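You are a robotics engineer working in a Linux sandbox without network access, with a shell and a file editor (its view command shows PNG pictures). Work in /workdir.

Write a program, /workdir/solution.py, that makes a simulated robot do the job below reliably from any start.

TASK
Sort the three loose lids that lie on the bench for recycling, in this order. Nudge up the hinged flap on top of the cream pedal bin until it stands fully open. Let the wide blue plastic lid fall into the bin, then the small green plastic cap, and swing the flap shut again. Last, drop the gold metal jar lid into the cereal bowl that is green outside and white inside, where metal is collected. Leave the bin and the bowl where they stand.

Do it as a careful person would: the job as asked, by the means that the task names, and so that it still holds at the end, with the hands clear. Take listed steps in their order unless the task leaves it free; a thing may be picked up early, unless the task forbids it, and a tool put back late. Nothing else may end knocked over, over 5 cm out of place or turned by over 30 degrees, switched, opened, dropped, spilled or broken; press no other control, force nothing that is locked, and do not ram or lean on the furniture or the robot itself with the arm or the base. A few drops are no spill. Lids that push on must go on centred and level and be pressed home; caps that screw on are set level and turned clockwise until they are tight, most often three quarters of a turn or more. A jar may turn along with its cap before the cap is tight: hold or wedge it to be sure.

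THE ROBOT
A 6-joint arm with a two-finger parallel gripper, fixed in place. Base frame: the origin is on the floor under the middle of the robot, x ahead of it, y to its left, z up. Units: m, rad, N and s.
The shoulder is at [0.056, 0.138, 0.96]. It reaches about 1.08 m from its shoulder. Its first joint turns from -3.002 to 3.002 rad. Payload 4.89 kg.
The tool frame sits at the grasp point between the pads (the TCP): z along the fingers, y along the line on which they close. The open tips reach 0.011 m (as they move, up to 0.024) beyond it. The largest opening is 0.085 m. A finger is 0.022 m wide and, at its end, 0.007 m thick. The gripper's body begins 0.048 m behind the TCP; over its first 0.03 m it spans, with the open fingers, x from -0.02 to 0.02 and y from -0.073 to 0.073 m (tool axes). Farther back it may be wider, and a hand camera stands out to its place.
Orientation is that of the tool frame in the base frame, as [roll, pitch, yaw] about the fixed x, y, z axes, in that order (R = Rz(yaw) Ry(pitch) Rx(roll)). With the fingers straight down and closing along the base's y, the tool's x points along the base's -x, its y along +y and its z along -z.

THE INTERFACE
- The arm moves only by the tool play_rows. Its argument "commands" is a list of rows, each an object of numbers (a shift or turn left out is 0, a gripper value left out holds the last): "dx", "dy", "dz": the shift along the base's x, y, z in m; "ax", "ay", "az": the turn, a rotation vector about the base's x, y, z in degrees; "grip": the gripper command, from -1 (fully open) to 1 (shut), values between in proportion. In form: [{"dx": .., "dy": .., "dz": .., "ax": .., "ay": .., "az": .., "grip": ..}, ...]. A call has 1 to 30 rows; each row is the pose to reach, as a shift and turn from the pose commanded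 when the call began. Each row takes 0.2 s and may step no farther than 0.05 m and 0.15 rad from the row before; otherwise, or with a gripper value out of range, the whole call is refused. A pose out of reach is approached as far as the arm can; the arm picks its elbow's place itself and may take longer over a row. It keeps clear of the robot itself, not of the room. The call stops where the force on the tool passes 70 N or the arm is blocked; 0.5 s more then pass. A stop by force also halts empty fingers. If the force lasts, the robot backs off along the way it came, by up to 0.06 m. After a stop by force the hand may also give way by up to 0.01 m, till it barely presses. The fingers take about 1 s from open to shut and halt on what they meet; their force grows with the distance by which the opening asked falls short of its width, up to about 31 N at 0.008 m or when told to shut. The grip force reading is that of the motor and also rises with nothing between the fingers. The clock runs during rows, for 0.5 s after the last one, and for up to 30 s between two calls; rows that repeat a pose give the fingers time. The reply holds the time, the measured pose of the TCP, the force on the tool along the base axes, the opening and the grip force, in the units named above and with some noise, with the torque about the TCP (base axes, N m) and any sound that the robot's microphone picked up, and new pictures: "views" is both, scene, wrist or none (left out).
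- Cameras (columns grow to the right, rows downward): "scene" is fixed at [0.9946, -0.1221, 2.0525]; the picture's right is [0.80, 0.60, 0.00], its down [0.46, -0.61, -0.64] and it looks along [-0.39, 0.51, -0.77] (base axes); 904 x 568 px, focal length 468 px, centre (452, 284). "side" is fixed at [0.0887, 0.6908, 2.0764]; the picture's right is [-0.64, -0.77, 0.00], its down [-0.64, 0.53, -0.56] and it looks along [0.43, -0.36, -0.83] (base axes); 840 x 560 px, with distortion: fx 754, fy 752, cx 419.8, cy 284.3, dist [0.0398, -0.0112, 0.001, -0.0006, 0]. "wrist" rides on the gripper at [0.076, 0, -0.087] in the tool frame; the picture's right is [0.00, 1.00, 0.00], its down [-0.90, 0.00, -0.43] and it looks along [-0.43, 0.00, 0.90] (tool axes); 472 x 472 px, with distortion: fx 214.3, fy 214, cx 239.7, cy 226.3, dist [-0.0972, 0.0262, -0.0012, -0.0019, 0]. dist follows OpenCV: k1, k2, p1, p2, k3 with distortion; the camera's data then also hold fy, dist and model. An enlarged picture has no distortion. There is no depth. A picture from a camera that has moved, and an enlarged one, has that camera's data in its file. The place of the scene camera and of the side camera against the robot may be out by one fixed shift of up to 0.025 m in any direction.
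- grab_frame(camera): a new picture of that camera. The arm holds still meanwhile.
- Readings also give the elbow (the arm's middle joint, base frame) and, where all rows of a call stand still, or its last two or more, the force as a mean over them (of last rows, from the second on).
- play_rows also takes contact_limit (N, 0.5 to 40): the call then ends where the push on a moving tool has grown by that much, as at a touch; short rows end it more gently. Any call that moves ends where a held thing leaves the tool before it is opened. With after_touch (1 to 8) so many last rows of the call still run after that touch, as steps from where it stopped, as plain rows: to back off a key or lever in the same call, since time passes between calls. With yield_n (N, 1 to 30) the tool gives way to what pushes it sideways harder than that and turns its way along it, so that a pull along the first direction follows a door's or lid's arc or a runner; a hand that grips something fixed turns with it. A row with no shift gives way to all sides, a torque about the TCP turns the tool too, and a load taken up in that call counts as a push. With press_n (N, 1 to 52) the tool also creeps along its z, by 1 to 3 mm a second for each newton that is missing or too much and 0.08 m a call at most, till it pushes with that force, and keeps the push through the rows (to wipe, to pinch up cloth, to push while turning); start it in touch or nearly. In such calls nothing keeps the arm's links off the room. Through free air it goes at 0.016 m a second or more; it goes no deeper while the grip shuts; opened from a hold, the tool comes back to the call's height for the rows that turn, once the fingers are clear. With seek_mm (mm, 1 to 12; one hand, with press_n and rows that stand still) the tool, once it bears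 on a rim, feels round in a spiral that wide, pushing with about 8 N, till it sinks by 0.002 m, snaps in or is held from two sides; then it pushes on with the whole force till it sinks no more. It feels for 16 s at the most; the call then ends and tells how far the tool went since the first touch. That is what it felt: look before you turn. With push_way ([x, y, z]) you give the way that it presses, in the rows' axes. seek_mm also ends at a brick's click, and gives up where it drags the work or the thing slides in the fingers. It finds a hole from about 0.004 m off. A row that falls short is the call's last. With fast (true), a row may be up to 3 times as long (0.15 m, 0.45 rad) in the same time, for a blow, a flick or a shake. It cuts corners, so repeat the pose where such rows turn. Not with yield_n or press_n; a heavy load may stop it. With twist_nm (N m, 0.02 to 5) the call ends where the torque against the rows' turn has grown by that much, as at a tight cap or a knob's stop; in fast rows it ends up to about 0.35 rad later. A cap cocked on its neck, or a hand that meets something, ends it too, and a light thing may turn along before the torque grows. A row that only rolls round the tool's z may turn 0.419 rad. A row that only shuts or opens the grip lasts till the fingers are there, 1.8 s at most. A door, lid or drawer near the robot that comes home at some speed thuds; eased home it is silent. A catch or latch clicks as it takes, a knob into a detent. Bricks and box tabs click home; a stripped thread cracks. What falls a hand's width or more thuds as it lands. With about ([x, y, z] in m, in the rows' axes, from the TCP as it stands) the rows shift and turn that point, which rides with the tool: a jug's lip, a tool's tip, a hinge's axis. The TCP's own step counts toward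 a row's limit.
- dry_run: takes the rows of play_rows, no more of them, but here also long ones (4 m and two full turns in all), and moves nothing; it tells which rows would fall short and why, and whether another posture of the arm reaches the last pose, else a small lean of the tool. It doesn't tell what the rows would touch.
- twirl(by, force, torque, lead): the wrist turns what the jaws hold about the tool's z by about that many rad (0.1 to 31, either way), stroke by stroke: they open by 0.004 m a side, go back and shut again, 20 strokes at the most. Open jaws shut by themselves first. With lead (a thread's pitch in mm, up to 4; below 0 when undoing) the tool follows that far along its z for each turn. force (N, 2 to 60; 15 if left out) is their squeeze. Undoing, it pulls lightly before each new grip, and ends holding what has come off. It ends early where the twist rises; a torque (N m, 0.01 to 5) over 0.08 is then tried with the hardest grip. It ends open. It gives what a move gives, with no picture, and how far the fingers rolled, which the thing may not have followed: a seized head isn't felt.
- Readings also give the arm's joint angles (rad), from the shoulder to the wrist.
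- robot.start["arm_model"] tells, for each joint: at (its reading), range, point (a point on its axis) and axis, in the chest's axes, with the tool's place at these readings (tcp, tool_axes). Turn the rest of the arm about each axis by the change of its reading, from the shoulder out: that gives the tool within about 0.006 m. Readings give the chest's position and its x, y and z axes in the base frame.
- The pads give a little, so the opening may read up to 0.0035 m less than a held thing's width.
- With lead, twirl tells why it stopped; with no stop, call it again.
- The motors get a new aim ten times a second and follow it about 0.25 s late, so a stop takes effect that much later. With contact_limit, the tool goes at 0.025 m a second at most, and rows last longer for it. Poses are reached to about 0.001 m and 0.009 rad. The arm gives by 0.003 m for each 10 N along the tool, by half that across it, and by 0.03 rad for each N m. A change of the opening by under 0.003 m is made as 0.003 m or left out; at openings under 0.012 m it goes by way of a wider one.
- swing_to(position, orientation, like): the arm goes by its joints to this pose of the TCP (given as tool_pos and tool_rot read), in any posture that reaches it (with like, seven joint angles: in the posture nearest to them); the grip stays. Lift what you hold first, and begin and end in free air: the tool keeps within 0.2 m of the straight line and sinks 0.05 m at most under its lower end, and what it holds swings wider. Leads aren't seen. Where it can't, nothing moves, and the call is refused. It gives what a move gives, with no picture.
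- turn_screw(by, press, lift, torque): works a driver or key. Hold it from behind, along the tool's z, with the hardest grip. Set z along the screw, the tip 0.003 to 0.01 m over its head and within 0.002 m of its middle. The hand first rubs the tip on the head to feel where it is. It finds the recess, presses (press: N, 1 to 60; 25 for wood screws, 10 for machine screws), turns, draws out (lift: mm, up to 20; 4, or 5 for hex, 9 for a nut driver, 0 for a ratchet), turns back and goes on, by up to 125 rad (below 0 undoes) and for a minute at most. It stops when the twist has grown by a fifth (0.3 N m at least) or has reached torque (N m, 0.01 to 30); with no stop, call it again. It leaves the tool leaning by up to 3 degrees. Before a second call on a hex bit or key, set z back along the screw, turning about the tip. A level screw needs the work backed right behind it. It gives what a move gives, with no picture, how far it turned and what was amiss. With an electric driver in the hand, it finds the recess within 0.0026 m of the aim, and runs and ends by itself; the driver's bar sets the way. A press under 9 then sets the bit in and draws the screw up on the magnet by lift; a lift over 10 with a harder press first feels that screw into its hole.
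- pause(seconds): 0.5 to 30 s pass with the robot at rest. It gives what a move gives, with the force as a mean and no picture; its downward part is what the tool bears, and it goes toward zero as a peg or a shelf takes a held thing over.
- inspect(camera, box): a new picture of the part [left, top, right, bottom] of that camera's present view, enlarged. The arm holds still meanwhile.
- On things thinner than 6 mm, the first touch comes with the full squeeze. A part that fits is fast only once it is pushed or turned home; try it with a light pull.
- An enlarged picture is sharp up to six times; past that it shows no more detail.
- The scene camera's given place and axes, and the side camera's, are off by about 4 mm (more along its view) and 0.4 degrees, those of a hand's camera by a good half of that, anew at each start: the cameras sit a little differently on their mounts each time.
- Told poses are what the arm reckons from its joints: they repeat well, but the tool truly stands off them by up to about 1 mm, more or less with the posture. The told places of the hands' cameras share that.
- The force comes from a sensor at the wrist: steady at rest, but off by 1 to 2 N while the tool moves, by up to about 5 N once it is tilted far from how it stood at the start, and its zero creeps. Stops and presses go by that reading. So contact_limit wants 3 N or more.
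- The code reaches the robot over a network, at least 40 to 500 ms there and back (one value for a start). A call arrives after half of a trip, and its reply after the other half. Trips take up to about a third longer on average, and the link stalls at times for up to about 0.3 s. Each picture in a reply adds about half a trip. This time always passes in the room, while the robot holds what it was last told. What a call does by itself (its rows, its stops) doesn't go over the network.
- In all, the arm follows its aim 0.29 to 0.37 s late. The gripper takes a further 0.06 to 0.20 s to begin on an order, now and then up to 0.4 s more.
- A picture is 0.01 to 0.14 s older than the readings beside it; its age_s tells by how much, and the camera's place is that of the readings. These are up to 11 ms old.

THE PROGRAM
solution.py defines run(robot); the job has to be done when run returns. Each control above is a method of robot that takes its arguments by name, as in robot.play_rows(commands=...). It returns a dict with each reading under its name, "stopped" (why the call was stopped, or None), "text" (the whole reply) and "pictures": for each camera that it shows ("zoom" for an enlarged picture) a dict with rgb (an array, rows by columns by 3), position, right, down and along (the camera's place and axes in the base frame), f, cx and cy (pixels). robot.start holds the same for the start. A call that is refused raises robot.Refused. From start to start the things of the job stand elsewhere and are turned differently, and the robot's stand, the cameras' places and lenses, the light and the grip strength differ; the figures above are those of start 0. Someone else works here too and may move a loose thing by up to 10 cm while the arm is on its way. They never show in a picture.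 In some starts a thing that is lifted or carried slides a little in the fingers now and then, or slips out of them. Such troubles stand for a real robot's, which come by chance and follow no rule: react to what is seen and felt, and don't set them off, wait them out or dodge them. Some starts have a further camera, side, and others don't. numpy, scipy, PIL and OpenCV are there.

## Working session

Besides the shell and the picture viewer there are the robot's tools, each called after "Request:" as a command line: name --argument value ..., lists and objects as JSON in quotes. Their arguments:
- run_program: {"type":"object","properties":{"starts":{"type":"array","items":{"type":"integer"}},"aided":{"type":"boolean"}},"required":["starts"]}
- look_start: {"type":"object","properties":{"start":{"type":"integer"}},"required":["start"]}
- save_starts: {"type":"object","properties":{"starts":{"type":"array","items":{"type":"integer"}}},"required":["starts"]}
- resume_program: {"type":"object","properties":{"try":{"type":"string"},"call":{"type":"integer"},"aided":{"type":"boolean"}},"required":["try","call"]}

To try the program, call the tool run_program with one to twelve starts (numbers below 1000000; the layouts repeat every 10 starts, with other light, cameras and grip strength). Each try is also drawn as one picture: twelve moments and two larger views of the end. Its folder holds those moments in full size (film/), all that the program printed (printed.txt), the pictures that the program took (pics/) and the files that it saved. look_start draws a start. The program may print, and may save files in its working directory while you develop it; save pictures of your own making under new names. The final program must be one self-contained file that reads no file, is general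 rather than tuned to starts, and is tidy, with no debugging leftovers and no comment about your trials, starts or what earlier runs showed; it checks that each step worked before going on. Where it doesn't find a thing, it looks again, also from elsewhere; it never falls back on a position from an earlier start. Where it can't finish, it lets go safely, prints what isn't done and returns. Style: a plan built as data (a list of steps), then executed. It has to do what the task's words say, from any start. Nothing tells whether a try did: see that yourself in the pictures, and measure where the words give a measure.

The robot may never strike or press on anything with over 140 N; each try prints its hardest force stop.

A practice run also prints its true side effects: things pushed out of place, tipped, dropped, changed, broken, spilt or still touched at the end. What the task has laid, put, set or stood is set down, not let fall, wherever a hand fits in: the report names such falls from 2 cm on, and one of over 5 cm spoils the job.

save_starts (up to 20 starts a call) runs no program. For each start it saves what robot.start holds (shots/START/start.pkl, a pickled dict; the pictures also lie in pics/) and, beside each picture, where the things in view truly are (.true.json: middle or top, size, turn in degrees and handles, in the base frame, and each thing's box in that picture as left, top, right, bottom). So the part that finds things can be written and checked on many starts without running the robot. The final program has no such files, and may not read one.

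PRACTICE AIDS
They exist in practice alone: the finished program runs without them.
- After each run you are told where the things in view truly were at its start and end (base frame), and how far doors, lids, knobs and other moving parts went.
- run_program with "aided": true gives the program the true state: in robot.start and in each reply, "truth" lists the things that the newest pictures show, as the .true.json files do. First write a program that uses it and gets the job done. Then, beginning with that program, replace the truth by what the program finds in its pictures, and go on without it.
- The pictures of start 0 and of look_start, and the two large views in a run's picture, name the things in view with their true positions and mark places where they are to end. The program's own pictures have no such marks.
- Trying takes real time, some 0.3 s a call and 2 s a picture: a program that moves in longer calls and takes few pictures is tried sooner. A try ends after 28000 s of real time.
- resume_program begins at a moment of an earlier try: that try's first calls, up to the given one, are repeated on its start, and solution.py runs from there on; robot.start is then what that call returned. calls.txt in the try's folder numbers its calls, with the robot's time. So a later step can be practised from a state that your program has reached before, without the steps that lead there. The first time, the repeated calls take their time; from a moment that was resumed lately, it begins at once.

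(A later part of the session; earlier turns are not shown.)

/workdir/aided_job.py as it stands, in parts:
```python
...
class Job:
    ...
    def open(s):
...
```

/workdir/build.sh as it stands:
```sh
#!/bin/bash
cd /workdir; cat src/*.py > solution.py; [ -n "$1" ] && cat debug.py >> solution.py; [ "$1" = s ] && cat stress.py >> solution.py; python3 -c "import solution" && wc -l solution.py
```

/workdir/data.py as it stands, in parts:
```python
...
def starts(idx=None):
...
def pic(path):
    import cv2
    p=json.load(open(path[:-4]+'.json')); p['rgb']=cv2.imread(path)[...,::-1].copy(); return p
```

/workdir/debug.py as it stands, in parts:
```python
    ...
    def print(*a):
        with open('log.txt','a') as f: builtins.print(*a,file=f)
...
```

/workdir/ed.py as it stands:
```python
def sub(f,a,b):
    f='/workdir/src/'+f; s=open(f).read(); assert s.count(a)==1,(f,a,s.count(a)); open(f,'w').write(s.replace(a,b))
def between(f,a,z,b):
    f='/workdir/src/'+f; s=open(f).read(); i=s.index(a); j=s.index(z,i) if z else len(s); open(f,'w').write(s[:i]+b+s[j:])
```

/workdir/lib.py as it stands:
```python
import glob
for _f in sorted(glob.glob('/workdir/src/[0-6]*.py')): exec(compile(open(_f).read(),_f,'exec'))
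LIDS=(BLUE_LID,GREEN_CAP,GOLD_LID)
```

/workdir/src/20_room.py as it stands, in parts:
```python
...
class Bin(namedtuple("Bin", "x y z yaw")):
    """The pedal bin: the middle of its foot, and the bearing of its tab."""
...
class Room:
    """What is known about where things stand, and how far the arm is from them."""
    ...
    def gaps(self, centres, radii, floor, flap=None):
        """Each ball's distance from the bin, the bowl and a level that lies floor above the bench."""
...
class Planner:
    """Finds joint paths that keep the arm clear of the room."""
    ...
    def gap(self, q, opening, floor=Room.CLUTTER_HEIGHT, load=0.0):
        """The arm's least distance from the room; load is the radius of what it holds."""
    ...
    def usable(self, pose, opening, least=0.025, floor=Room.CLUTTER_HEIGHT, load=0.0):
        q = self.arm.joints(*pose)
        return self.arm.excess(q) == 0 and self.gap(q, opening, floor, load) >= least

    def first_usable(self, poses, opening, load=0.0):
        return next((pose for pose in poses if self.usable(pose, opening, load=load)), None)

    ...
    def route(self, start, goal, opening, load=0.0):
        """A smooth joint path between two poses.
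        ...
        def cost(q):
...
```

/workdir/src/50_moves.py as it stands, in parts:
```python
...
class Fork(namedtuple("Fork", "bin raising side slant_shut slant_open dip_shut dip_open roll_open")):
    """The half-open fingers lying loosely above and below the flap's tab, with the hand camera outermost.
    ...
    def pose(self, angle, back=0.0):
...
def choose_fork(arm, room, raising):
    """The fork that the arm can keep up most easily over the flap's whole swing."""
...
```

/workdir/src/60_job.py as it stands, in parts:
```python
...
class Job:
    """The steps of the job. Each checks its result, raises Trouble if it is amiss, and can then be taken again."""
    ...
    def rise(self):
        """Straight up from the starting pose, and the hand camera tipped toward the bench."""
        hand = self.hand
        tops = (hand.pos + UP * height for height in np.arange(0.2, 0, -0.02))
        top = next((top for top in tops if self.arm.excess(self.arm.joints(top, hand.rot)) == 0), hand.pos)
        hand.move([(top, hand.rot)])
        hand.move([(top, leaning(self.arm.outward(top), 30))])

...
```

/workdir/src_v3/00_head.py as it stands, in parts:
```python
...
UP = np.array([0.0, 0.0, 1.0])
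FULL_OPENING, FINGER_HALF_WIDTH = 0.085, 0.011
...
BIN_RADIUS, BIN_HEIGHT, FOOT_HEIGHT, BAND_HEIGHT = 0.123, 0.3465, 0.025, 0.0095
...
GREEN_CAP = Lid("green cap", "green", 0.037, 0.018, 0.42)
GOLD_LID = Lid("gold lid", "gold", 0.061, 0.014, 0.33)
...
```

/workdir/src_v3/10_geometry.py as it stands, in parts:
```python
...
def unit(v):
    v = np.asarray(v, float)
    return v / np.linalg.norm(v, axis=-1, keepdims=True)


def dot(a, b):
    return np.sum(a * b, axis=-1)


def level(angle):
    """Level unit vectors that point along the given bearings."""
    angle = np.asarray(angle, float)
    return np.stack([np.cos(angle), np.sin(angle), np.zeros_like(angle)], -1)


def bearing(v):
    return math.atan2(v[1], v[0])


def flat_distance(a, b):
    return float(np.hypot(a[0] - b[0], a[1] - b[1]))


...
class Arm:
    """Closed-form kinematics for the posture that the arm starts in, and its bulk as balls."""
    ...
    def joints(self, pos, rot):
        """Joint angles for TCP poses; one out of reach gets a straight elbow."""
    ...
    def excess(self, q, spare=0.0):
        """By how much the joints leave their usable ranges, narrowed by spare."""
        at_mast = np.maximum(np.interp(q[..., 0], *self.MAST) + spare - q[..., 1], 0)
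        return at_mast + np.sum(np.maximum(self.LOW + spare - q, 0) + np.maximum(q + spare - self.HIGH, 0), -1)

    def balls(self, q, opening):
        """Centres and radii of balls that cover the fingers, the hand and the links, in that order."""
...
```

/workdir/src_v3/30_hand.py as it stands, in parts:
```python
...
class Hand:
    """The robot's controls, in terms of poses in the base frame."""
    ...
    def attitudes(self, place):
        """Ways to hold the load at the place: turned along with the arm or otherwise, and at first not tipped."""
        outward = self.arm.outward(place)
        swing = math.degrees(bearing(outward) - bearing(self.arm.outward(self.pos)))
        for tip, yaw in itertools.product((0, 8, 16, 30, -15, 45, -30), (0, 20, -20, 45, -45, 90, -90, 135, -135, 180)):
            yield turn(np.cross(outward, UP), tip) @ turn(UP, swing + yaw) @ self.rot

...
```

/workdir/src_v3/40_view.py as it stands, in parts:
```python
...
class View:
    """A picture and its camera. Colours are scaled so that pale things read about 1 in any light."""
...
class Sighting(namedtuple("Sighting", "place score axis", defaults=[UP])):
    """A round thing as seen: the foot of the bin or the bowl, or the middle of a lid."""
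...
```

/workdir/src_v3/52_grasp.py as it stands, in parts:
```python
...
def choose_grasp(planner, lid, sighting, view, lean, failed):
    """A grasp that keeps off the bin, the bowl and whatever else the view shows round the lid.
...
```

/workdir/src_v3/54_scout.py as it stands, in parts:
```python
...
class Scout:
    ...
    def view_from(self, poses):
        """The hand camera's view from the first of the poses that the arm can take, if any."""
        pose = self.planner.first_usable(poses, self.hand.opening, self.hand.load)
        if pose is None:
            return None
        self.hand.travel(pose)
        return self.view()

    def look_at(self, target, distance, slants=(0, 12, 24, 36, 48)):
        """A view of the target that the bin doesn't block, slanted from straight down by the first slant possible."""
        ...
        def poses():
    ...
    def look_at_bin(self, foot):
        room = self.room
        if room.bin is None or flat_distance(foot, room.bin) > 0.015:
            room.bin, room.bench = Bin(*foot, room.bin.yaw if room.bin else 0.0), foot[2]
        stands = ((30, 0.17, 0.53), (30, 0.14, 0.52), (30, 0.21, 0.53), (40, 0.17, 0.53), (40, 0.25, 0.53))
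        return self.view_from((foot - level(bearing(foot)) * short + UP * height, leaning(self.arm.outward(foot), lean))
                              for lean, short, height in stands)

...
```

View /workdir/runs/022_start203/film.png

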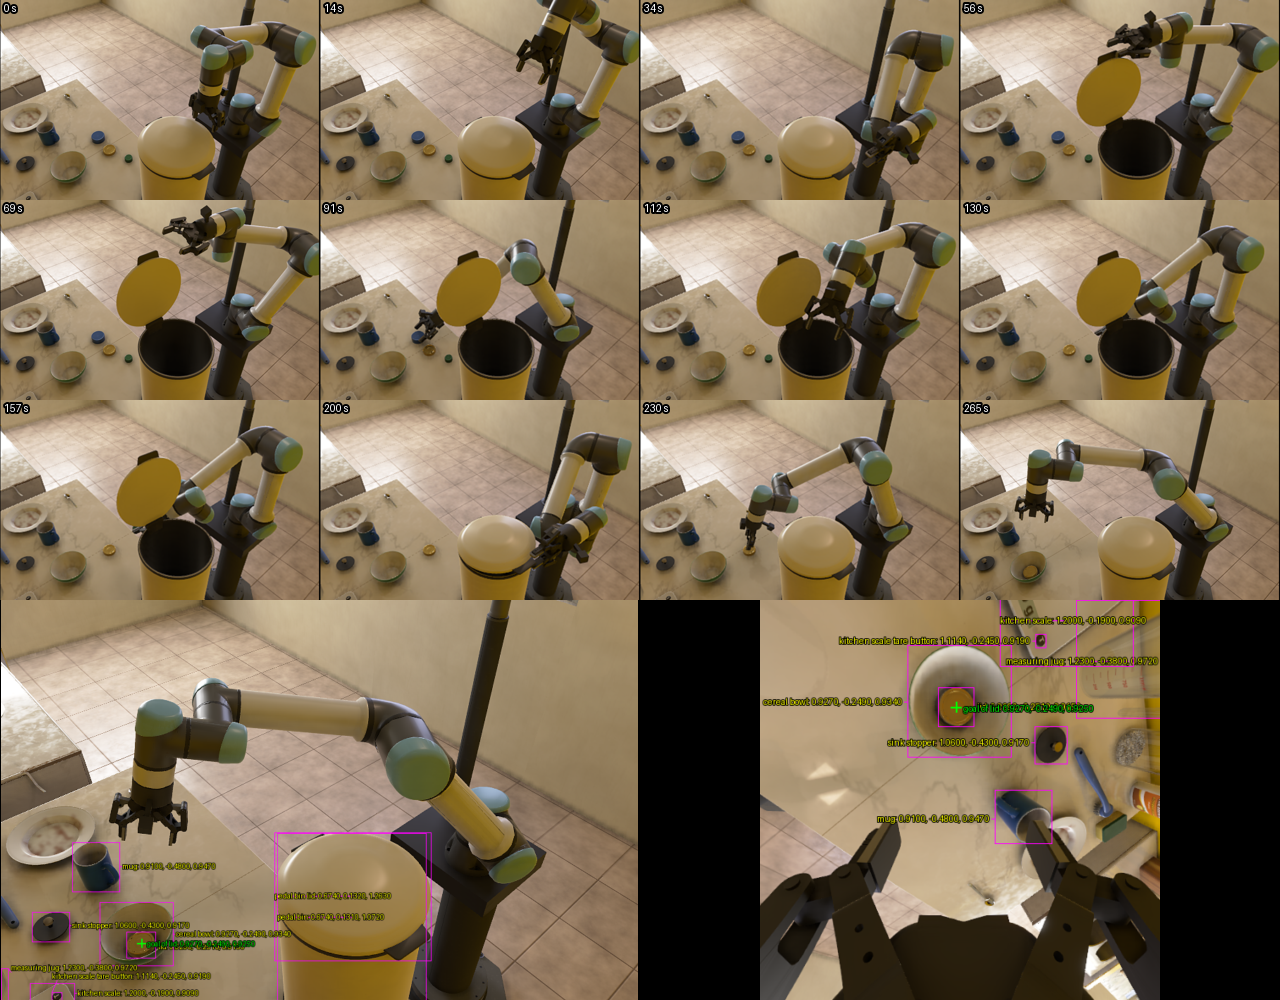

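```bash
cd /workdir && ls runs/022_start203 runs/022_start203/pics | head -60; cut -c1-220 runs/022_start203/calls.txt | sed -n 55,92p; cat tg2.py
```

```text
runs/022_start203:
calls.txt
film
film.png
pics
printed.txt
solution.py

runs/022_start203/pics:
000_scene.json
000_scene.png
000_side.json
000_side.png
000_wrist.json
000_wrist.png
003_scene.json
003_scene.png
004_wrist.json
004_wrist.png
005_side.json
005_side.png
008_wrist.json
008_wrist.png
009_scene.json
009_scene.png
010_wrist.json
010_wrist.png
011_side.json
011_side.png
014_wrist.json
014_wrist.png
016_wrist.json
016_wrist.png
020_wrist.json
020_wrist.png
051_wrist.json
051_wrist.png
054_scene.json
054_scene.png
055_wrist.json
055_wrist.png
056_side.json
056_side.png
059_wrist.json
059_wrist.png
065_wrist.json
065_wrist.png
077_wrist.json
077_wrist.png
082_scene.json
082_scene.png
083_wrist.json
083_wrist.png
084_side.json
084_side.png
088_wrist.json
088_wrist.png
096_wrist.json
096_wrist.png
109_wrist.json
55 91.3 s play_rows
56 94.6 s play_rows
57 95.7 s play_rows
58 97.1 s play_rows
59 101.0 s play_rows
60 105.5 s play_rows
61 109.4 s play_rows
62 109.4 s grab_frame
63 110.8 s play_rows
64 112.3 s pause
65 113.2 s play_rows
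66 113.2 s grab_frame
67 113.4 s grab_frame
68 113.5 s grab_frame
69 118.0 s play_rows
70 121.5 s play_rows
71 121.5 s grab_frame
72 123.2 s play_rows
73 126.6 s play_rows
74 129.7 s play_rows
75 133.8 s play_rows
76 137.6 s play_rows
77 137.7 s grab_frame
78 138.6 s play_rows
79 142.1 s play_rows
80 145.5 s play_rows
81 146.6 s play_rows
82 148.0 s play_rows
83 151.9 s play_rows
84 156.6 s pause
85 162.7 s play_rows
86 166.4 s play_rows
87 166.5 s grab_frame
88 168.2 s play_rows
89 169.7 s pause
90 175.4 s play_rows
91 175.5 s grab_frame
92 180.3 s play_rows
from data import *
from lib import *
import time
T={}
for n,p,tr,seen,st in starts(range(10)): T[int(n[1])]=tr,st
for d in sorted(glob.glob('runs/016_start*')):
    tr,st=T[int(d[-1])]; arm=Arm(st); room=Room(); room.bench=.9; pl=Planner(arm,room); t=tr['flap']
    u=unit(np.cross(UP,t['axis'])); c=np.array(t['pivot'])+u*.126; room.bin=Bin(c[0],c[1],.9,bearing(u)); room.bowl=np.array(tr['bowl']['centre'][:2]+[.9])
    class R: start=st
    h=Hand(R,pl); out=d[-2:]
    for lid in LIDS[:2]:
        room.flap=94; c=np.array(tr[lid.colour]['centre'])
        f=next(f for f in sorted(glob.glob(d+'/pics/*_wrist.png')) if np.linalg.norm(np.array(json.load(open(f[:-4]+'.json'))['position'])-c-UP*.35)<.035)
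        v=View(pic(f),.9); g=choose_grasp(pl,lid,Sighting(c,1),v,54,[]); t1=time.time()
        h.pos,h.rot=g.pose(g.BACK,g.RISE); load=lid.diameter/2
        mouth=room.bin.foot+room.bin.front*.02+UP*BIN_HEIGHT
        goal=pl.first_usable(((mouth+UP*z,rot) for rot in h.attitudes(mouth) for z in (.06,.08,.1)),lid.diameter,load); hh=goal[0][2]-mouth[2]
        q=pl.route((h.pos,h.rot),goal,lid.diameter,load); P,Rr=arm.pose(q)
        tilt=np.degrees(np.arccos(np.clip(Rr[:,2,:]@h.rot[2],-1,1))); L=unit((goal[0]-h.pos)*[1,1,0]); a=(P-h.pos)@np.cross(UP,L); dr=np.hypot(*(P-h.pos)[:,:2].T)
        out+=' | d%.0f,%.0f'%tuple(1e3*dr[np.argmax(P[:,2]>z)] for z in (1.22,1.28))
        out+=' t%d q6 %.1f h%.2f tilt%.0f top%.2f side%.0f,%.0f gap%.0f %.1fs'%(g.tilt,q[0,5],hh,tilt.max(),P[:,2].max()-.9,a.min()*1e3,a.max()*1e3,pl.gap(q,lid.diameter,load=load).min()*1e3,time.time()-t1)
    print(out)
```

```bash
cd /workdir && cat > tg3.py <<'EOF'
from data import *
from lib import *
import time,sys
T={}
for n,p,tr,seen,st in starts(range(10)): T[int(n[1])]=tr,st
rng=np.random.default_rng(1)
def cases(lay,N):
  ds=sorted(glob.glob('runs/022_start*%d'%lay)+glob.glob('runs/016_start*%d'%lay))
  for i in range(N):
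    d=ds[i%len(ds)]
    tr,st=T[lay]; arm=Arm(st); room=Room(); room.bench=.9; pl=Planner(arm,room); t=tr['flap']; pl.random=np.random.default_rng(i)
    u=unit(np.cross(UP,t['axis'])); c=np.array(t['pivot'])+u*.126+rng.normal(0,.002,3); room.bin=Bin(c[0],c[1],.9+rng.normal(0,.002),bearing(u)+rng.normal(0,.02)); room.bowl=np.array(tr['bowl']['centre'][:2]+[.9])
    class R: start=st
    h=Hand(R,pl)
    for lid in LIDS[:2]:
        room.flap=94+rng.normal(); c=np.array(tr[lid.colour]['centre'])
        fs=sorted(glob.glob(d+'/pics/*_wrist.png')); f=min(fs,key=lambda f:np.linalg.norm(np.array(json.load(open(f[:-4]+'.json'))['position'])-c-UP*.35))
        v=View(pic(f),.9); g=choose_grasp(pl,lid,Sighting(c+rng.normal(0,.002,3)*[1,1,0],1),v,54,[])
        h.pos,h.rot=g.pose(g.BACK,g.RISE); load=lid.diameter/2
        mouth=room.bin.foot+room.bin.front*.02+UP*BIN_HEIGHT
        goal=pl.first_usable(((mouth+UP*z,rot) for rot in h.attitudes(mouth) for z in (.06,.08,.1)),lid.diameter,load)
        yield lid,g,pl,(h.pos,h.rot),goal,load
if __name__=='__main__':
  for lay in map(int,sys.argv[2:]):
    out={l:[] for l in LIDS[:2]}
    for lid,g,pl,s,goal,load in cases(lay,int(sys.argv[1])):
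        for k in range(6):
            try: q=pl.route(s,goal,lid.diameter,load); break
            except Trouble: q=None
        out[lid].append('%d/%s'%(k,'%.0f'%(pl.gap(q,lid.diameter,load=load).min()*1e3) if q is not None else 'X'))
    for l in out: print(lay,l.colour,*out[l],flush=True)
EOF
(python tg3.py 24 3 > o1.txt &  python tg3.py 6 0 1 2 4 5 6 7 8 9 > o2.txt; wait); cat o1.txt o2.txt
```

```text
3 blue 0/37 0/37 0/37 0/36 0/39 0/36 0/37 0/37 0/38 0/37 0/36 0/38 0/37 0/37 0/36 0/37 0/37 0/37 0/36 0/36 0/37 0/36 0/38 0/37
3 green 0/25 3/22 1/22 2/20 0/27 1/21 2/21 0/20 0/26 1/24 0/26 0/25 5/X 3/23 0/30 4/21 0/22 5/23 4/23 0/25 4/23 1/28 1/23 2/21
0 blue 0/36 0/37 0/36 0/36 0/36 0/36
0 green 0/33 0/23 0/21 0/27 1/22 0/21
1 blue 0/31 0/21 0/30 0/27 0/30 0/27
1 green 0/26 0/24 0/29 0/21 0/27 0/28
2 blue 0/34 0/35 0/34 0/33 0/34 0/33
2 green 0/33 0/33 0/28 0/33 0/33 0/33
4 blue 0/31 0/36 0/36 0/31 0/34 0/35
4 green 0/29 0/27 0/24 1/22 0/23 0/26
5 blue 0/37 0/37 0/36 0/38 0/37 0/37
5 green 0/33 0/33 0/33 0/33 0/33 0/33
6 blue 0/42 0/42 0/42 0/42 0/40 0/42
6 green 0/33 0/33 0/33 0/33 0/33 0/33
7 blue 0/25 0/34 0/29 0/34 0/31 0/37
7 green 0/22 0/24 0/29 0/23 0/20 0/23
8 blue 0/42 0/42 0/40 0/42 0/42 0/42
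8 green 0/33 0/33 0/33 0/33 0/32 0/33
9 blue 0/37 0/36 0/37 0/38 0/32 0/37
9 green 0/25 1/23 0/23 0/27 0/29 0/21
```

```bash
cd /workdir && cat > tg4.py <<'EOF'
from tg3 import *
b0=Planner.bend
def bend(s,*a):
    q=b0(s,*a); c,r=s.arm.balls(q,OP); G=s.room.gaps(c,r,Room.CLUTTER_HEIGHT); g=s.gap(q,OP,load=LOAD); i=g.argmin()
    print('   gap %.0f at %d ball %d (%.0f) step %.2f excess %.3f at %d'%(g[i]*1e3,i,G[i].argmin(),G[i].min()*1e3,np.abs(np.diff(q,axis=0)).max(),s.arm.excess(q).max(),s.arm.excess(q).argmax()), np.round(s.arm.pose(q[i])[0],2),np.round(q[s.arm.excess(q).argmax()],2))
    return q
Planner.bend=bend
for lay,N in((3,5),(0,2),(7,2)):
 for lid,g,pl,s,goal,load in cases(lay,N):
    if lid is not GREEN_CAP: continue
    OP,LOAD=lid.diameter,load
    e=np.array([pl.arm.joints(*s),pl.arm.joints(*goal)])
    print(lay,g.tilt,round(np.degrees(g.closing)),np.round(s[0],2),np.round(goal[0],2),e.round(2).tolist(),pl.gap(e,OP,load=load).round(3))
    try: pl.route(s,goal,OP,load)
    except Trouble: print('FAIL')
EOF
python tg4.py
```

```text
3 54 228 [ 0.64 -0.11  1.12] [0.68 0.15 1.3 ] [[-0.26, 0.04, 2.06, 2.99, 1.95, -2.85], [0.17, 0.01, 1.61, 2.5, 1.94, -2.86]] [0.025 0.033]
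   gap -30 at 4 ball 13 (-30) step 0.07 excess 0.000 at 0 [ 0.65 -0.05  1.19] [-0.26  0.04  2.06  2.99  1.95 -2.85]
   gap -34 at 6 ball 13 (-34) step 0.05 excess 0.000 at 0 [ 0.65 -0.04  1.19] [-0.26  0.04  2.06  2.99  1.95 -2.85]
   gap -11 at 6 ball 10 (-11) step 0.03 excess 0.000 at 0 [ 0.64 -0.15  1.28] [-0.26  0.04  2.06  2.99  1.95 -2.85]
   gap 5 at 5 ball 11 (5) step 0.02 excess 0.000 at 0 [ 0.64 -0.15  1.21] [-0.26  0.04  2.06  2.99  1.95 -2.85]
   gap -35 at 4 ball 6 (-35) step 0.04 excess 0.000 at 0 [ 0.68 -0.04  1.19] [-0.26  0.04  2.06  2.99  1.95 -2.85]
FAIL
3 54 228 [ 0.65 -0.11  1.12] [0.67 0.15 1.31] [[-0.27, 0.05, 2.05, 2.99, 1.94, -2.86], [0.16, 0.0, 1.61, 2.5, 1.93, -2.87]] [0.022 0.033]
   gap -36 at 7 ball 13 (-36) step 0.04 excess 0.000 at 0 [ 0.64 -0.04  1.2 ] [-0.27  0.05  2.05  2.99  1.94 -2.86]
   gap -33 at 8 ball 13 (-33) step 0.05 excess 0.000 at 0 [ 0.64 -0.03  1.22] [-0.27  0.05  2.05  2.99  1.94 -2.86]
   gap -34 at 6 ball 13 (-34) step 0.03 excess 0.000 at 0 [ 0.66 -0.04  1.2 ] [-0.27  0.05  2.05  2.99  1.94 -2.86]
   gap -2 at 7 ball 11 (-2) step 0.02 excess 0.000 at 0 [ 0.66 -0.16  1.23] [-0.27  0.05  2.05  2.99  1.94 -2.86]
   gap 22 at 0 ball 11 (22) step 0.03 excess 0.000 at 0 [ 0.65 -0.11  1.12] [-0.27  0.05  2.05  2.99  1.94 -2.86]
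3 54 228 [ 0.64 -0.11  1.12] [0.67 0.15 1.31] [[-0.27, 0.04, 2.06, 2.99, 1.94, -2.86], [0.16, -0.0, 1.61, 2.5, 1.93, -2.86]] [0.03  0.033]
   gap -8 at 5 ball 11 (-8) step 0.06 excess 0.000 at 0 [ 0.64 -0.13  1.23] [-0.27  0.04  2.06  2.99  1.94 -2.86]
   gap -33 at 6 ball 8 (-33) step 0.05 excess 0.000 at 0 [ 0.65 -0.04  1.22] [-0.27  0.04  2.06  2.99  1.94 -2.86]
   gap -7 at 68 ball 0 (8) step 0.02 excess 0.000 at 0 [0.58 0.02 1.27] [-0.27  0.04  2.06  2.99  1.94 -2.86]
   gap -35 at 8 ball 8 (-35) step 0.02 excess 0.000 at 0 [ 0.68 -0.03  1.24] [-0.27  0.04  2.06  2.99  1.94 -2.86]
   gap 1 at 7 ball 11 (1) step 0.02 excess 0.000 at 0 [ 0.64 -0.15  1.22] [-0.27  0.04  2.06  2.99  1.94 -2.86]
FAIL
3 54 228 [ 0.65 -0.11  1.12] [0.68 0.15 1.31] [[-0.26, 0.04, 2.05, 2.98, 1.95, -2.85], [0.16, 0.0, 1.6, 2.5, 1.94, -2.86]] [0.022 0.033]
   gap -35 at 6 ball 13 (-35) step 0.04 excess 0.000 at 0 [ 0.64 -0.04  1.2 ] [-0.26  0.04  2.05  2.98  1.95 -2.85]
   gap -34 at 7 ball 13 (-34) step 0.03 excess 0.000 at 0 [ 0.65 -0.04  1.2 ] [-0.26  0.04  2.05  2.98  1.95 -2.85]
   gap 12 at 146 ball 5 (12) step 0.03 excess 0.000 at 0 [0.65 0.04 1.52] [-0.26  0.04  2.05  2.98  1.95 -2.85]
   gap 14 at 7 ball 11 (14) step 0.01 excess 0.000 at 0 [ 0.63 -0.13  1.16] [-0.26  0.04  2.05  2.98  1.95 -2.85]
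   gap -35 at 4 ball 6 (-35) step 0.03 excess 0.000 at 0 [ 0.68 -0.05  1.19] [-0.26  0.04  2.05  2.98  1.95 -2.85]
FAIL
3 54 228 [ 0.64 -0.11  1.12] [0.68 0.15 1.3 ] [[-0.27, 0.04, 2.06, 2.99, 1.94, -2.85], [0.16, 0.0, 1.61, 2.5, 1.93, -2.86]] [0.028 0.033]
   gap -33 at 7 ball 13 (-33) step 0.05 excess 0.000 at 0 [ 0.65 -0.02  1.23] [-0.27  0.04  2.06  2.99  1.94 -2.85]
   gap -36 at 85 ball 13 (-36) step 0.03 excess 0.000 at 0 [ 0.63 -0.04  1.21] [-0.27  0.04  2.06  2.99  1.94 -2.85]
   gap -9 at 147 ball 1 (-9) step 0.02 excess 0.000 at 0 [0.62 0.02 1.51] [-0.27  0.04  2.06  2.99  1.94 -2.85]
   gap -40 at 7 ball 9 (-40) step 0.03 excess 0.000 at 0 [ 0.69 -0.03  1.21] [-0.27  0.04  2.06  2.99  1.94 -2.85]
   gap 25 at 25 ball 11 (25) step 0.03 excess 0.000 at 0 [ 0.58 -0.15  1.22] [-0.27  0.04  2.06  2.99  1.94 -2.85]
0 54 300 [0.66 0.23 1.15] [0.46 0.5  1.3 ] [[0.0, 0.03, 2.0, 2.9, 1.16, 2.82], [0.52, -0.07, 1.68, 2.48, 1.16, 2.82]] [0.106 0.033]
   gap 33 at 159 ball 0 (41) step 0.04 excess 0.000 at 0 [0.46 0.5  1.3 ] [0.   0.03 2.   2.9  1.16 2.82]
0 54 264 [0.61 0.25 1.12] [0.47 0.49 1.31] [[0.34, 0.05, 2.05, 2.99, 1.93, -2.87], [0.8, 0.01, 1.59, 2.5, 1.92, -2.87]] [0.05  0.033]
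   gap 30 at 14 ball 10 (30) step 0.03 excess 0.000 at 0 [0.61 0.21 1.23] [ 0.34  0.05  2.05  2.99  1.93 -2.87]
7 54 264 [0.61 0.25 1.12] [0.47 0.5  1.31] [[0.34, 0.05, 2.05, 2.99, 1.93, -2.87], [0.8, 0.02, 1.58, 2.5, 1.92, -2.88]] [0.051 0.033]
   gap 29 at 13 ball 10 (29) step 0.03 excess 0.000 at 0 [0.61 0.21 1.24] [ 0.34  0.05  2.05  2.99  1.93 -2.87]
7 54 264 [0.65 0.24 1.15] [0.47 0.5  1.3 ] [[0.3, 0.1, 1.92, 2.93, 1.89, -2.9], [0.79, 0.01, 1.6, 2.52, 1.89, -2.9]] [0.022 0.033]
   gap 17 at 6 ball 11 (17) step 0.02 excess 0.001 at 38 [0.66 0.22 1.19] [ 0.2  -0.03  1.34  2.24  1.76 -3.  ]
   gap 6 at 5 ball 11 (6) step 0.04 excess 0.000 at 0 [0.66 0.22 1.23] [ 0.3   0.1   1.92  2.93  1.89 -2.9 ]
   gap -34 at 7 ball 13 (-34) step 0.03 excess 0.000 at 0 [0.59 0.33 1.23] [ 0.3   0.1   1.92  2.93  1.89 -2.9 ]
   gap 22 at 0 ball 11 (22) step 0.02 excess 0.000 at 0 [0.65 0.24 1.15] [ 0.3   0.1   1.92  2.93  1.89 -2.9 ]
```

```bash
cd /workdir && cp -r src src_v4 && python - <<'EOF'
from ed import *
between('20_room.py','        def cost(q):','        def from_space','''        def cost(q):
            gap = self.gap(q, opening, load=load)
            toll = (900 * np.maximum(self.WANTED_GAP - gap, 0) ** 2 + 30 * arm.excess(q)
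                    + 300 * np.maximum(min(self.LEAST_GAP, end_gap) + 0.003 - gap, 0))
            if load:
                pos, rot = arm.pose(q)
                over = (pos - start[0])[..., :2]
                risen = np.clip((pos[..., 2] - goal[0][2]) / 0.05 + 1, 0, 1)
                aside = over - np.clip(over @ line / max(line @ line, 1e-6), 0, risen)[..., None] * line
                toll += 100 * dot(aside, aside) + 3 * (1 - rot[..., 2, :] @ start[1][2])
            steps = np.linalg.norm(np.diff(q, axis=-2) * self.EFFORT, axis=-1)
            return np.sqrt(31 * dot(steps, steps)) + 15 * dot(steps, toll[..., 1:] + toll[..., :-1])

''')
EOF
./build.sh; cat > tg5.py <<'EOF'
from tg3 import *
b0=Planner.bend; C=[0]
def bend(s,*a): C[0]+=1; return b0(s,*a)
Planner.bend=bend
for lay in map(int,sys.argv[2:]):
    out={l:[] for l in LIDS[:2]}
    for lid,g,pl,s,goal,load in cases(lay,int(sys.argv[1])):
        C[0]=0
        for k in range(6):
            try: q=pl.route(s,goal,lid.diameter,load); break
            except Trouble: q=None
        if q is None: print('FAIL'); continue
        P,Rr=pl.arm.pose(q); tilt=np.degrees(np.arccos(np.clip(Rr[:,2,:]@s[1][2],-1,1))); L=unit((goal[0]-s[0])*[1,1,0]); a=(P-s[0])@np.cross(UP,L)
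        out[lid].append([C[0],pl.gap(q,lid.diameter,load=load).min()*1e3,tilt.max(),P[:,2].max()*100-90,a.min()*1e3,a.max()*1e3,np.linalg.norm(np.diff(P,axis=0),axis=1).sum()*100])
    for l in out:
        X=np.array(out[l]); print(lay,'%5s'%l.colour,' '.join('%s %.0f/%.0f/%.0f'%(n,x.min(),np.median(x),x.max()) for n,x in zip('bends gap tilt top a- a+ len'.split(),X.T)),flush=True)
EOF
(python tg5.py 24 3 > o1.txt; python tg5.py 8 0 1 >> o1.txt &  python tg5.py 8 2 4 5 6 7 8 9 > o2.txt; wait); cat o1.txt o2.txt
```

```text
1223 solution.py
3  blue bends 1/1/1 gap 35/37/38 tilt 0/0/0 top 69/69/70 a- -9/-1/-0 a+ 1/2/12 len 95/97/100
3 green bends 1/1/4 gap 19/22/28 tilt 0/0/32 top 41/45/73 a- -17/-0/-0 a+ 13/138/148 len 47/57/97
0  blue bends 1/1/1 gap 36/37/38 tilt 0/0/0 top 69/69/70 a- -13/-2/-0 a+ -0/2/14 len 95/97/100
0 green bends 1/1/1 gap 22/26/33 tilt 0/0/0 top 41/69/70 a- -15/-4/-0 a+ 2/22/117 len 49/88/92
1  blue bends 1/1/1 gap 23/24/27 tilt 0/0/0 top 66/68/70 a- -39/-12/-4 a+ 2/72/79 len 90/94/97
1 green bends 1/1/1 gap 20/26/30 tilt 0/0/0 top 66/68/69 a- -22/-7/0 a+ 4/28/49 len 85/87/90
2  blue bends 1/1/1 gap 30/34/35 tilt 0/0/0 top 69/69/69 a- -7/-3/-0 a+ 3/8/14 len 96/97/99
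2 green bends 1/1/1 gap 20/33/33 tilt 0/0/0 top 68/68/69 a- -3/-0/-0 a+ 2/3/24 len 86/87/88
4  blue bends 1/1/1 gap 34/35/38 tilt 0/0/0 top 69/69/69 a- -11/-3/-0 a+ 3/5/18 len 96/99/101
4 green bends 1/1/1 gap 21/23/33 tilt 0/0/0 top 41/68/70 a- -15/-2/-0 a+ 4/30/123 len 46/88/91
5  blue bends 1/1/1 gap 35/37/38 tilt 0/0/0 top 69/69/70 a- -6/-2/-0 a+ 1/2/8 len 104/105/106
5 green bends 1/1/1 gap 33/33/33 tilt 0/0/0 top 68/68/68 a- -2/-1/-0 a+ 1/2/3 len 89/90/93
6  blue bends 1/1/1 gap 42/42/42 tilt 0/0/0 top 44/47/49 a- -4/-1/-1 a+ 1/2/5 len 66/67/68
6 green bends 1/1/1 gap 33/33/33 tilt 0/0/0 top 42/42/43 a- -2/-1/-0 a+ 0/2/4 len 43/43/44
7  blue bends 1/1/1 gap 23/30/37 tilt 0/0/0 top 66/67/70 a- -11/-6/-1 a+ 2/47/93 len 91/95/101
7 green bends 1/1/1 gap 19/26/31 tilt 0/0/0 top 41/69/69 a- -21/-7/-1 a+ 8/19/131 len 48/90/92
8  blue bends 1/1/1 gap 40/42/42 tilt 0/0/0 top 44/46/47 a- -2/-2/-1 a+ 0/2/4 len 64/66/69
8 green bends 1/1/1 gap 27/33/33 tilt 0/0/0 top 42/42/44 a- -1/-1/-0 a+ 0/1/1 len 42/43/45
9  blue bends 1/1/1 gap 24/36/38 tilt 0/0/0 top 66/69/70 a- -14/-2/-0 a+ 2/3/94 len 95/97/99
9 green bends 1/1/1 gap 20/27/33 tilt 0/0/0 top 41/69/70 a- -14/-4/-0 a+ 5/16/121 len 46/90/91
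```

```bash
cd /workdir && python - <<'EOF'
from ed import *
sub('20_room.py','''            gap = self.gap(q, opening, load=load)
            toll = (900 * np.maximum(self.WANTED_GAP - gap, 0) ** 2 + 30 * arm.excess(q)
                    + 300 * np.maximum(min(self.LEAST_GAP, end_gap) + 0.003 - gap, 0))
''','''            gap = self.gap(q, opening, load=load)
            tight, too_tight = np.maximum(self.WANTED_GAP - gap, 0), np.maximum(self.LEAST_GAP + 0.006 - gap, 0)
            toll = 900 * tight ** 2 + 300 * too_tight + 60 * arm.excess(q)
''')
EOF
./build.sh; cat > tg6.py <<'EOF'
"""whole job's travels, offline, with noisy estimates"""
from data import *
from lib import *
import time,sys,collections
T={}
for n,p,tr,seen,st in starts(range(10)): T[int(n[1])]=tr,st
b0=Planner.bend; C=[0]
def bend(s,*a): C[0]+=1; return b0(s,*a)
Planner.bend=bend
def job(lay,i,res,jitter=0):
    rng=np.random.default_rng(100*lay+i)
    ds=sorted(glob.glob('runs/022_start*%d'%lay)+glob.glob('runs/016_start*%d'%lay)); d=ds[i%len(ds)]
    tr,st=T[lay]
    class R: start=st
    j=Job(R); h,room,pl,sc,arm=j.hand,j.room,j.planner,j.scout,j.arm; pl.random=np.random.default_rng(i); t=tr['flap']; name=['']
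    def move(poses,*a,**k): h.pos,h.rot=poses[-1]
    def travel(pose):
        C[0]=0
        for k in range(6):
            try: q=pl.route((h.pos,h.rot),pose,h.opening,h.load); break
            except Trouble: q=None
        res[name[0]].append((C[0],k if q is not None else 9,pl.gap(q,h.opening,load=h.load).min()*1e3 if q is not None else 0))
        h.pos,h.rot=pose
    h.move,h.travel=move,travel; sc.view=lambda *a:True
    u=unit(np.cross(UP,t['axis'])); c=np.array(t['pivot'])+u*.126+rng.normal(0,.002,3); foot=np.array([c[0],c[1],.9+rng.normal(0,.002)])
    def do(n,f):
        name[0]=n
        if f() is None and n.startswith('look'): res[n].append((0,8,0))
    j.rise(); do('lookbin',lambda:sc.look_at_bin(foot)); room.bin=Bin(*foot,bearing(u)+rng.normal(0,.02))
    bowl=np.array(tr['bowl']['centre'][:2]+[.9]); lookbowl=lambda:sc.look_at(bowl+UP*.05,.3,(36,45,24,54))
    do('lookbowl',lookbowl); room.bowl=bowl; do('lookbin2',lambda:sc.look_at_bin(foot))
    f=choose_fork(arm,room,True); h.opening=Fork.OPENING; do('fork',lambda:travel(f.pose(0,f.BACK))); move([f.pose(96,f.BACK)]); room.flap=94+rng.normal()
    def pick(lid,lean):
        h.opening=FULL_OPENING; h.load=0; c=np.array(tr[lid.colour]['centre'])
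        fs=sorted(glob.glob(d+'/pics/*_wrist.png')); p=min(fs,key=lambda f:np.linalg.norm(np.array(json.load(open(f[:-4]+'.json'))['position'])-c-UP*.35))
        c=c+rng.normal(0,.002,3)*[1,1,0]
        while jitter:
            n=c+level(rng.uniform(0,7))*rng.uniform(.03,jitter)
            if flat_distance(n,foot)>.123+.05 and flat_distance(n,bowl)>.12: c=n; break
        do('look'+lid.colour,lambda:sc.look_at(c,.35))
        v=View(pic(p),.9); g=choose_grasp(pl,lid,Sighting(c,1),v,lean,[]); h.opening=g.opening
        do('to'+lid.colour,lambda:travel(g.pose(g.BACK,g.RISE))); h.load=lid.diameter/2; h.opening=lid.diameter
    for lid in LIDS[:2]:
        pick(lid,54); mouth=room.bin.foot+room.bin.front*.02+UP*BIN_HEIGHT
        do('lookmouth'+lid.colour,lambda:sc.view_from((mouth+UP*z,rot) for rot in h.attitudes(mouth) for z in (.06,.08,.1)))
    h.opening=FULL_OPENING; h.load=0; do('lookbin3',lambda:sc.look_at_bin(foot))
    f=choose_fork(arm,room,False); h.opening=Fork.OPENING; do('fork2',lambda:travel(f.pose(room.flap,f.BACK))); move([f.pose(0,f.BACK)]); room.flap=0
    do('lookbowl2',lookbowl); pick(GOLD_LID,25)
    for rot, height in itertools.product(h.attitudes(room.bowl), (0.04, 0.05, 0.06, 0.07, 0.085)):
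        above, inside = (room.bowl + UP * 0.2, rot), (room.bowl + UP * height, rot)
        if pl.usable(above, .073) and pl.usable(inside, .073, least=0.005, floor=0): break
    do('tobowl',lambda:travel(above)); h.load=0; do('lookbowl3',lookbowl); do('lookend',lambda:sc.look_at(bowl,.35))
if __name__=='__main__':
  for lay in map(int,sys.argv[3:]):
    res=collections.defaultdict(list)
    for i in range(int(sys.argv[1])):
        try: job(lay,i,res,float(sys.argv[2]))
        except Trouble as e: print(lay,i,e)
    print(lay,' '.join('%s[b%d k%s g%.0f]'%(n,max(x[0] for x in r),''.join(str(x[1]) for x in r if x[1]),min(x[2] for x in r)) for n,r in res.items() if max(x[0] for x in r)>1 or min(x[2] for x in r)<22),flush=True)
EOF
(python tg6.py 8 0 3 0 1 2 4 > o1.txt 2>&1 &  python tg6.py 8 0 5 6 7 8 9 > o2.txt 2>&1; wait); cat o1.txt o2.txt
```

```text
1223 solution.py
3 togreen[b1 k g21] lookmouthgreen[b2 k g21] fork2[b1 k g20]
0 
1 fork2[b1 k g20]
2 togreen[b1 k g20] lookmouthgreen[b1 k g20]
4 togreen[b1 k g21] lookmouthgreen[b2 k g21]
5 fork2[b1 k g20]
6 fork2[b1 k g20]
7 
8 fork2[b1 k g20]
9 togreen[b1 k g20] lookmouthgreen[b1 k g20]
```

```bash
cd /workdir && (timeout 560 python tg6.py 10 0.1 3 0 1 2 4 > o1.txt 2>&1 &  timeout 560 python tg6.py 10 0.1 5 6 7 8 9 > o2.txt 2>&1; wait); cat o1.txt o2.txt
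```

```text
3 lookmouthblue[b3 k g22] fork2[b1 k g20]
0 
1 lookmouthblue[b3 k g27] fork2[b1 k g20]
2 lookmouthblue[b2 k g25] togreen[b1 k g20] lookmouthgreen[b1 k g20]
4 lookmouthblue[b2 k g22] togreen[b1 k g22]
5 fork2[b1 k g20]
6 fork2[b1 k g20]
7 lookmouthblue[b2 k g25] togreen[b1 k g21] lookmouthgreen[b1 k g22]
8 fork2[b1 k g20]
9 
```

```bash
cd /workdir && cat stress.py; cat build.sh; ./build.sh s
```

```text
_run=run
TRIES=16
def run(robot):
    import builtins
    rng=np.random.default_rng(int(abs(robot.start['tool_pos'][1])*1e4)+int(robot.start['pictures']['scene']['rgb'][::7,::7].sum())%9973)
    S=dict(job=None,k=None,lid=None,n={},truth={},res=[],pending=None)
    i0=Job.__init__
    def init(s,r): i0(s,r); S['job']=s
    Job.__init__=init
    c0=Job.close_on
    def close_on(s,lid,*a):
        c0(s,lid,*a); S['lid']=lid; n=S['n'][lid]=S['n'].get(lid,0)+1
        if S['pending']: S['res'][-1]+=' ok'; S['pending']=None
        S['k']=int(rng.integers(8,32 if lid is GOLD_LID else 52)) if n<=SLIPS else None
    Job.close_on=close_on
    class R:
        start=robot.start; Refused=robot.Refused
        def pause(s,**k): return robot.pause(**k)
        def grab_frame(s,camera):
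            rep=robot.grab_frame(camera=camera)
            for t in rep['truth']:
                if t['name']=='lid' and S['pending'] and abs(S['pending'].diameter-max(t['size']))<.002 and '->' not in S['res'][-1]:
                    S['res'][-1]+=' -> %s t%s'%(np.round(t['centre'],2).tolist(),t.get('tilt')); LOG('  TRUE',S['res'][-1])
            return rep
        def play_rows(s,commands,**k):
            h=S['job'].hand
            if h.load and S['k'] is not None and 'dx' in commands[0]:
                if S['k']>=len(commands): S['k']-=len(commands)
                else:
                    n=S['k']; S['k']=None; commands=[dict(c) for c in commands[:n+3]]
                    commands[n]['grip']=1-2*min(h.opening+.02,.085)/.085
                    rep=robot.play_rows(commands=commands,**k); rep['stopped']='the held thing left the tool'
                    S['pending']=S['lid']; S['res'].append('%s from %s'%(S['lid'].colour,np.round(h.pos+[commands[n][a] for a in('dx','dy','dz')],2).tolist())); LOG('SLIP',S['res'][-1])
                    return rep
            return robot.play_rows(commands=commands,**k)
    def quiet(*a):
        LOG(*a)
        if not a[0].startswith('Trying'): builtins.print(*a)
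        if 'taken to be inside' in a[0]: S['res'][-1]+=' inside'; S['pending']=None
        if 'nowhere' in a[0]:
            S['miss']=S.get('miss',0)+1
            if S['miss']>1: raise KeyboardInterrupt
    globals()['print']=quiet
    try: _run(R())
    except KeyboardInterrupt: pass
    for r in S['res']: LOG('RESULT',r)
    builtins.print(sum(' ok' in r for r in S['res']),'ok;',[r for r in S['res'] if ' ok' not in r])
SLIPS=3
#!/bin/bash
cd /workdir; cat src/*.py > solution.py; [ -n "$1" ] && cat debug.py >> solution.py; [ "$1" = s ] && cat stress.py >> solution.py; python3 -c "import solution" && wc -l solution.py
1318 solution.py
```

```bash
cd /workdir && sed -i 's/^SLIPS=3/SLIPS=2/' stress.py && ./build.sh s
```

```text
1318 solution.py
```

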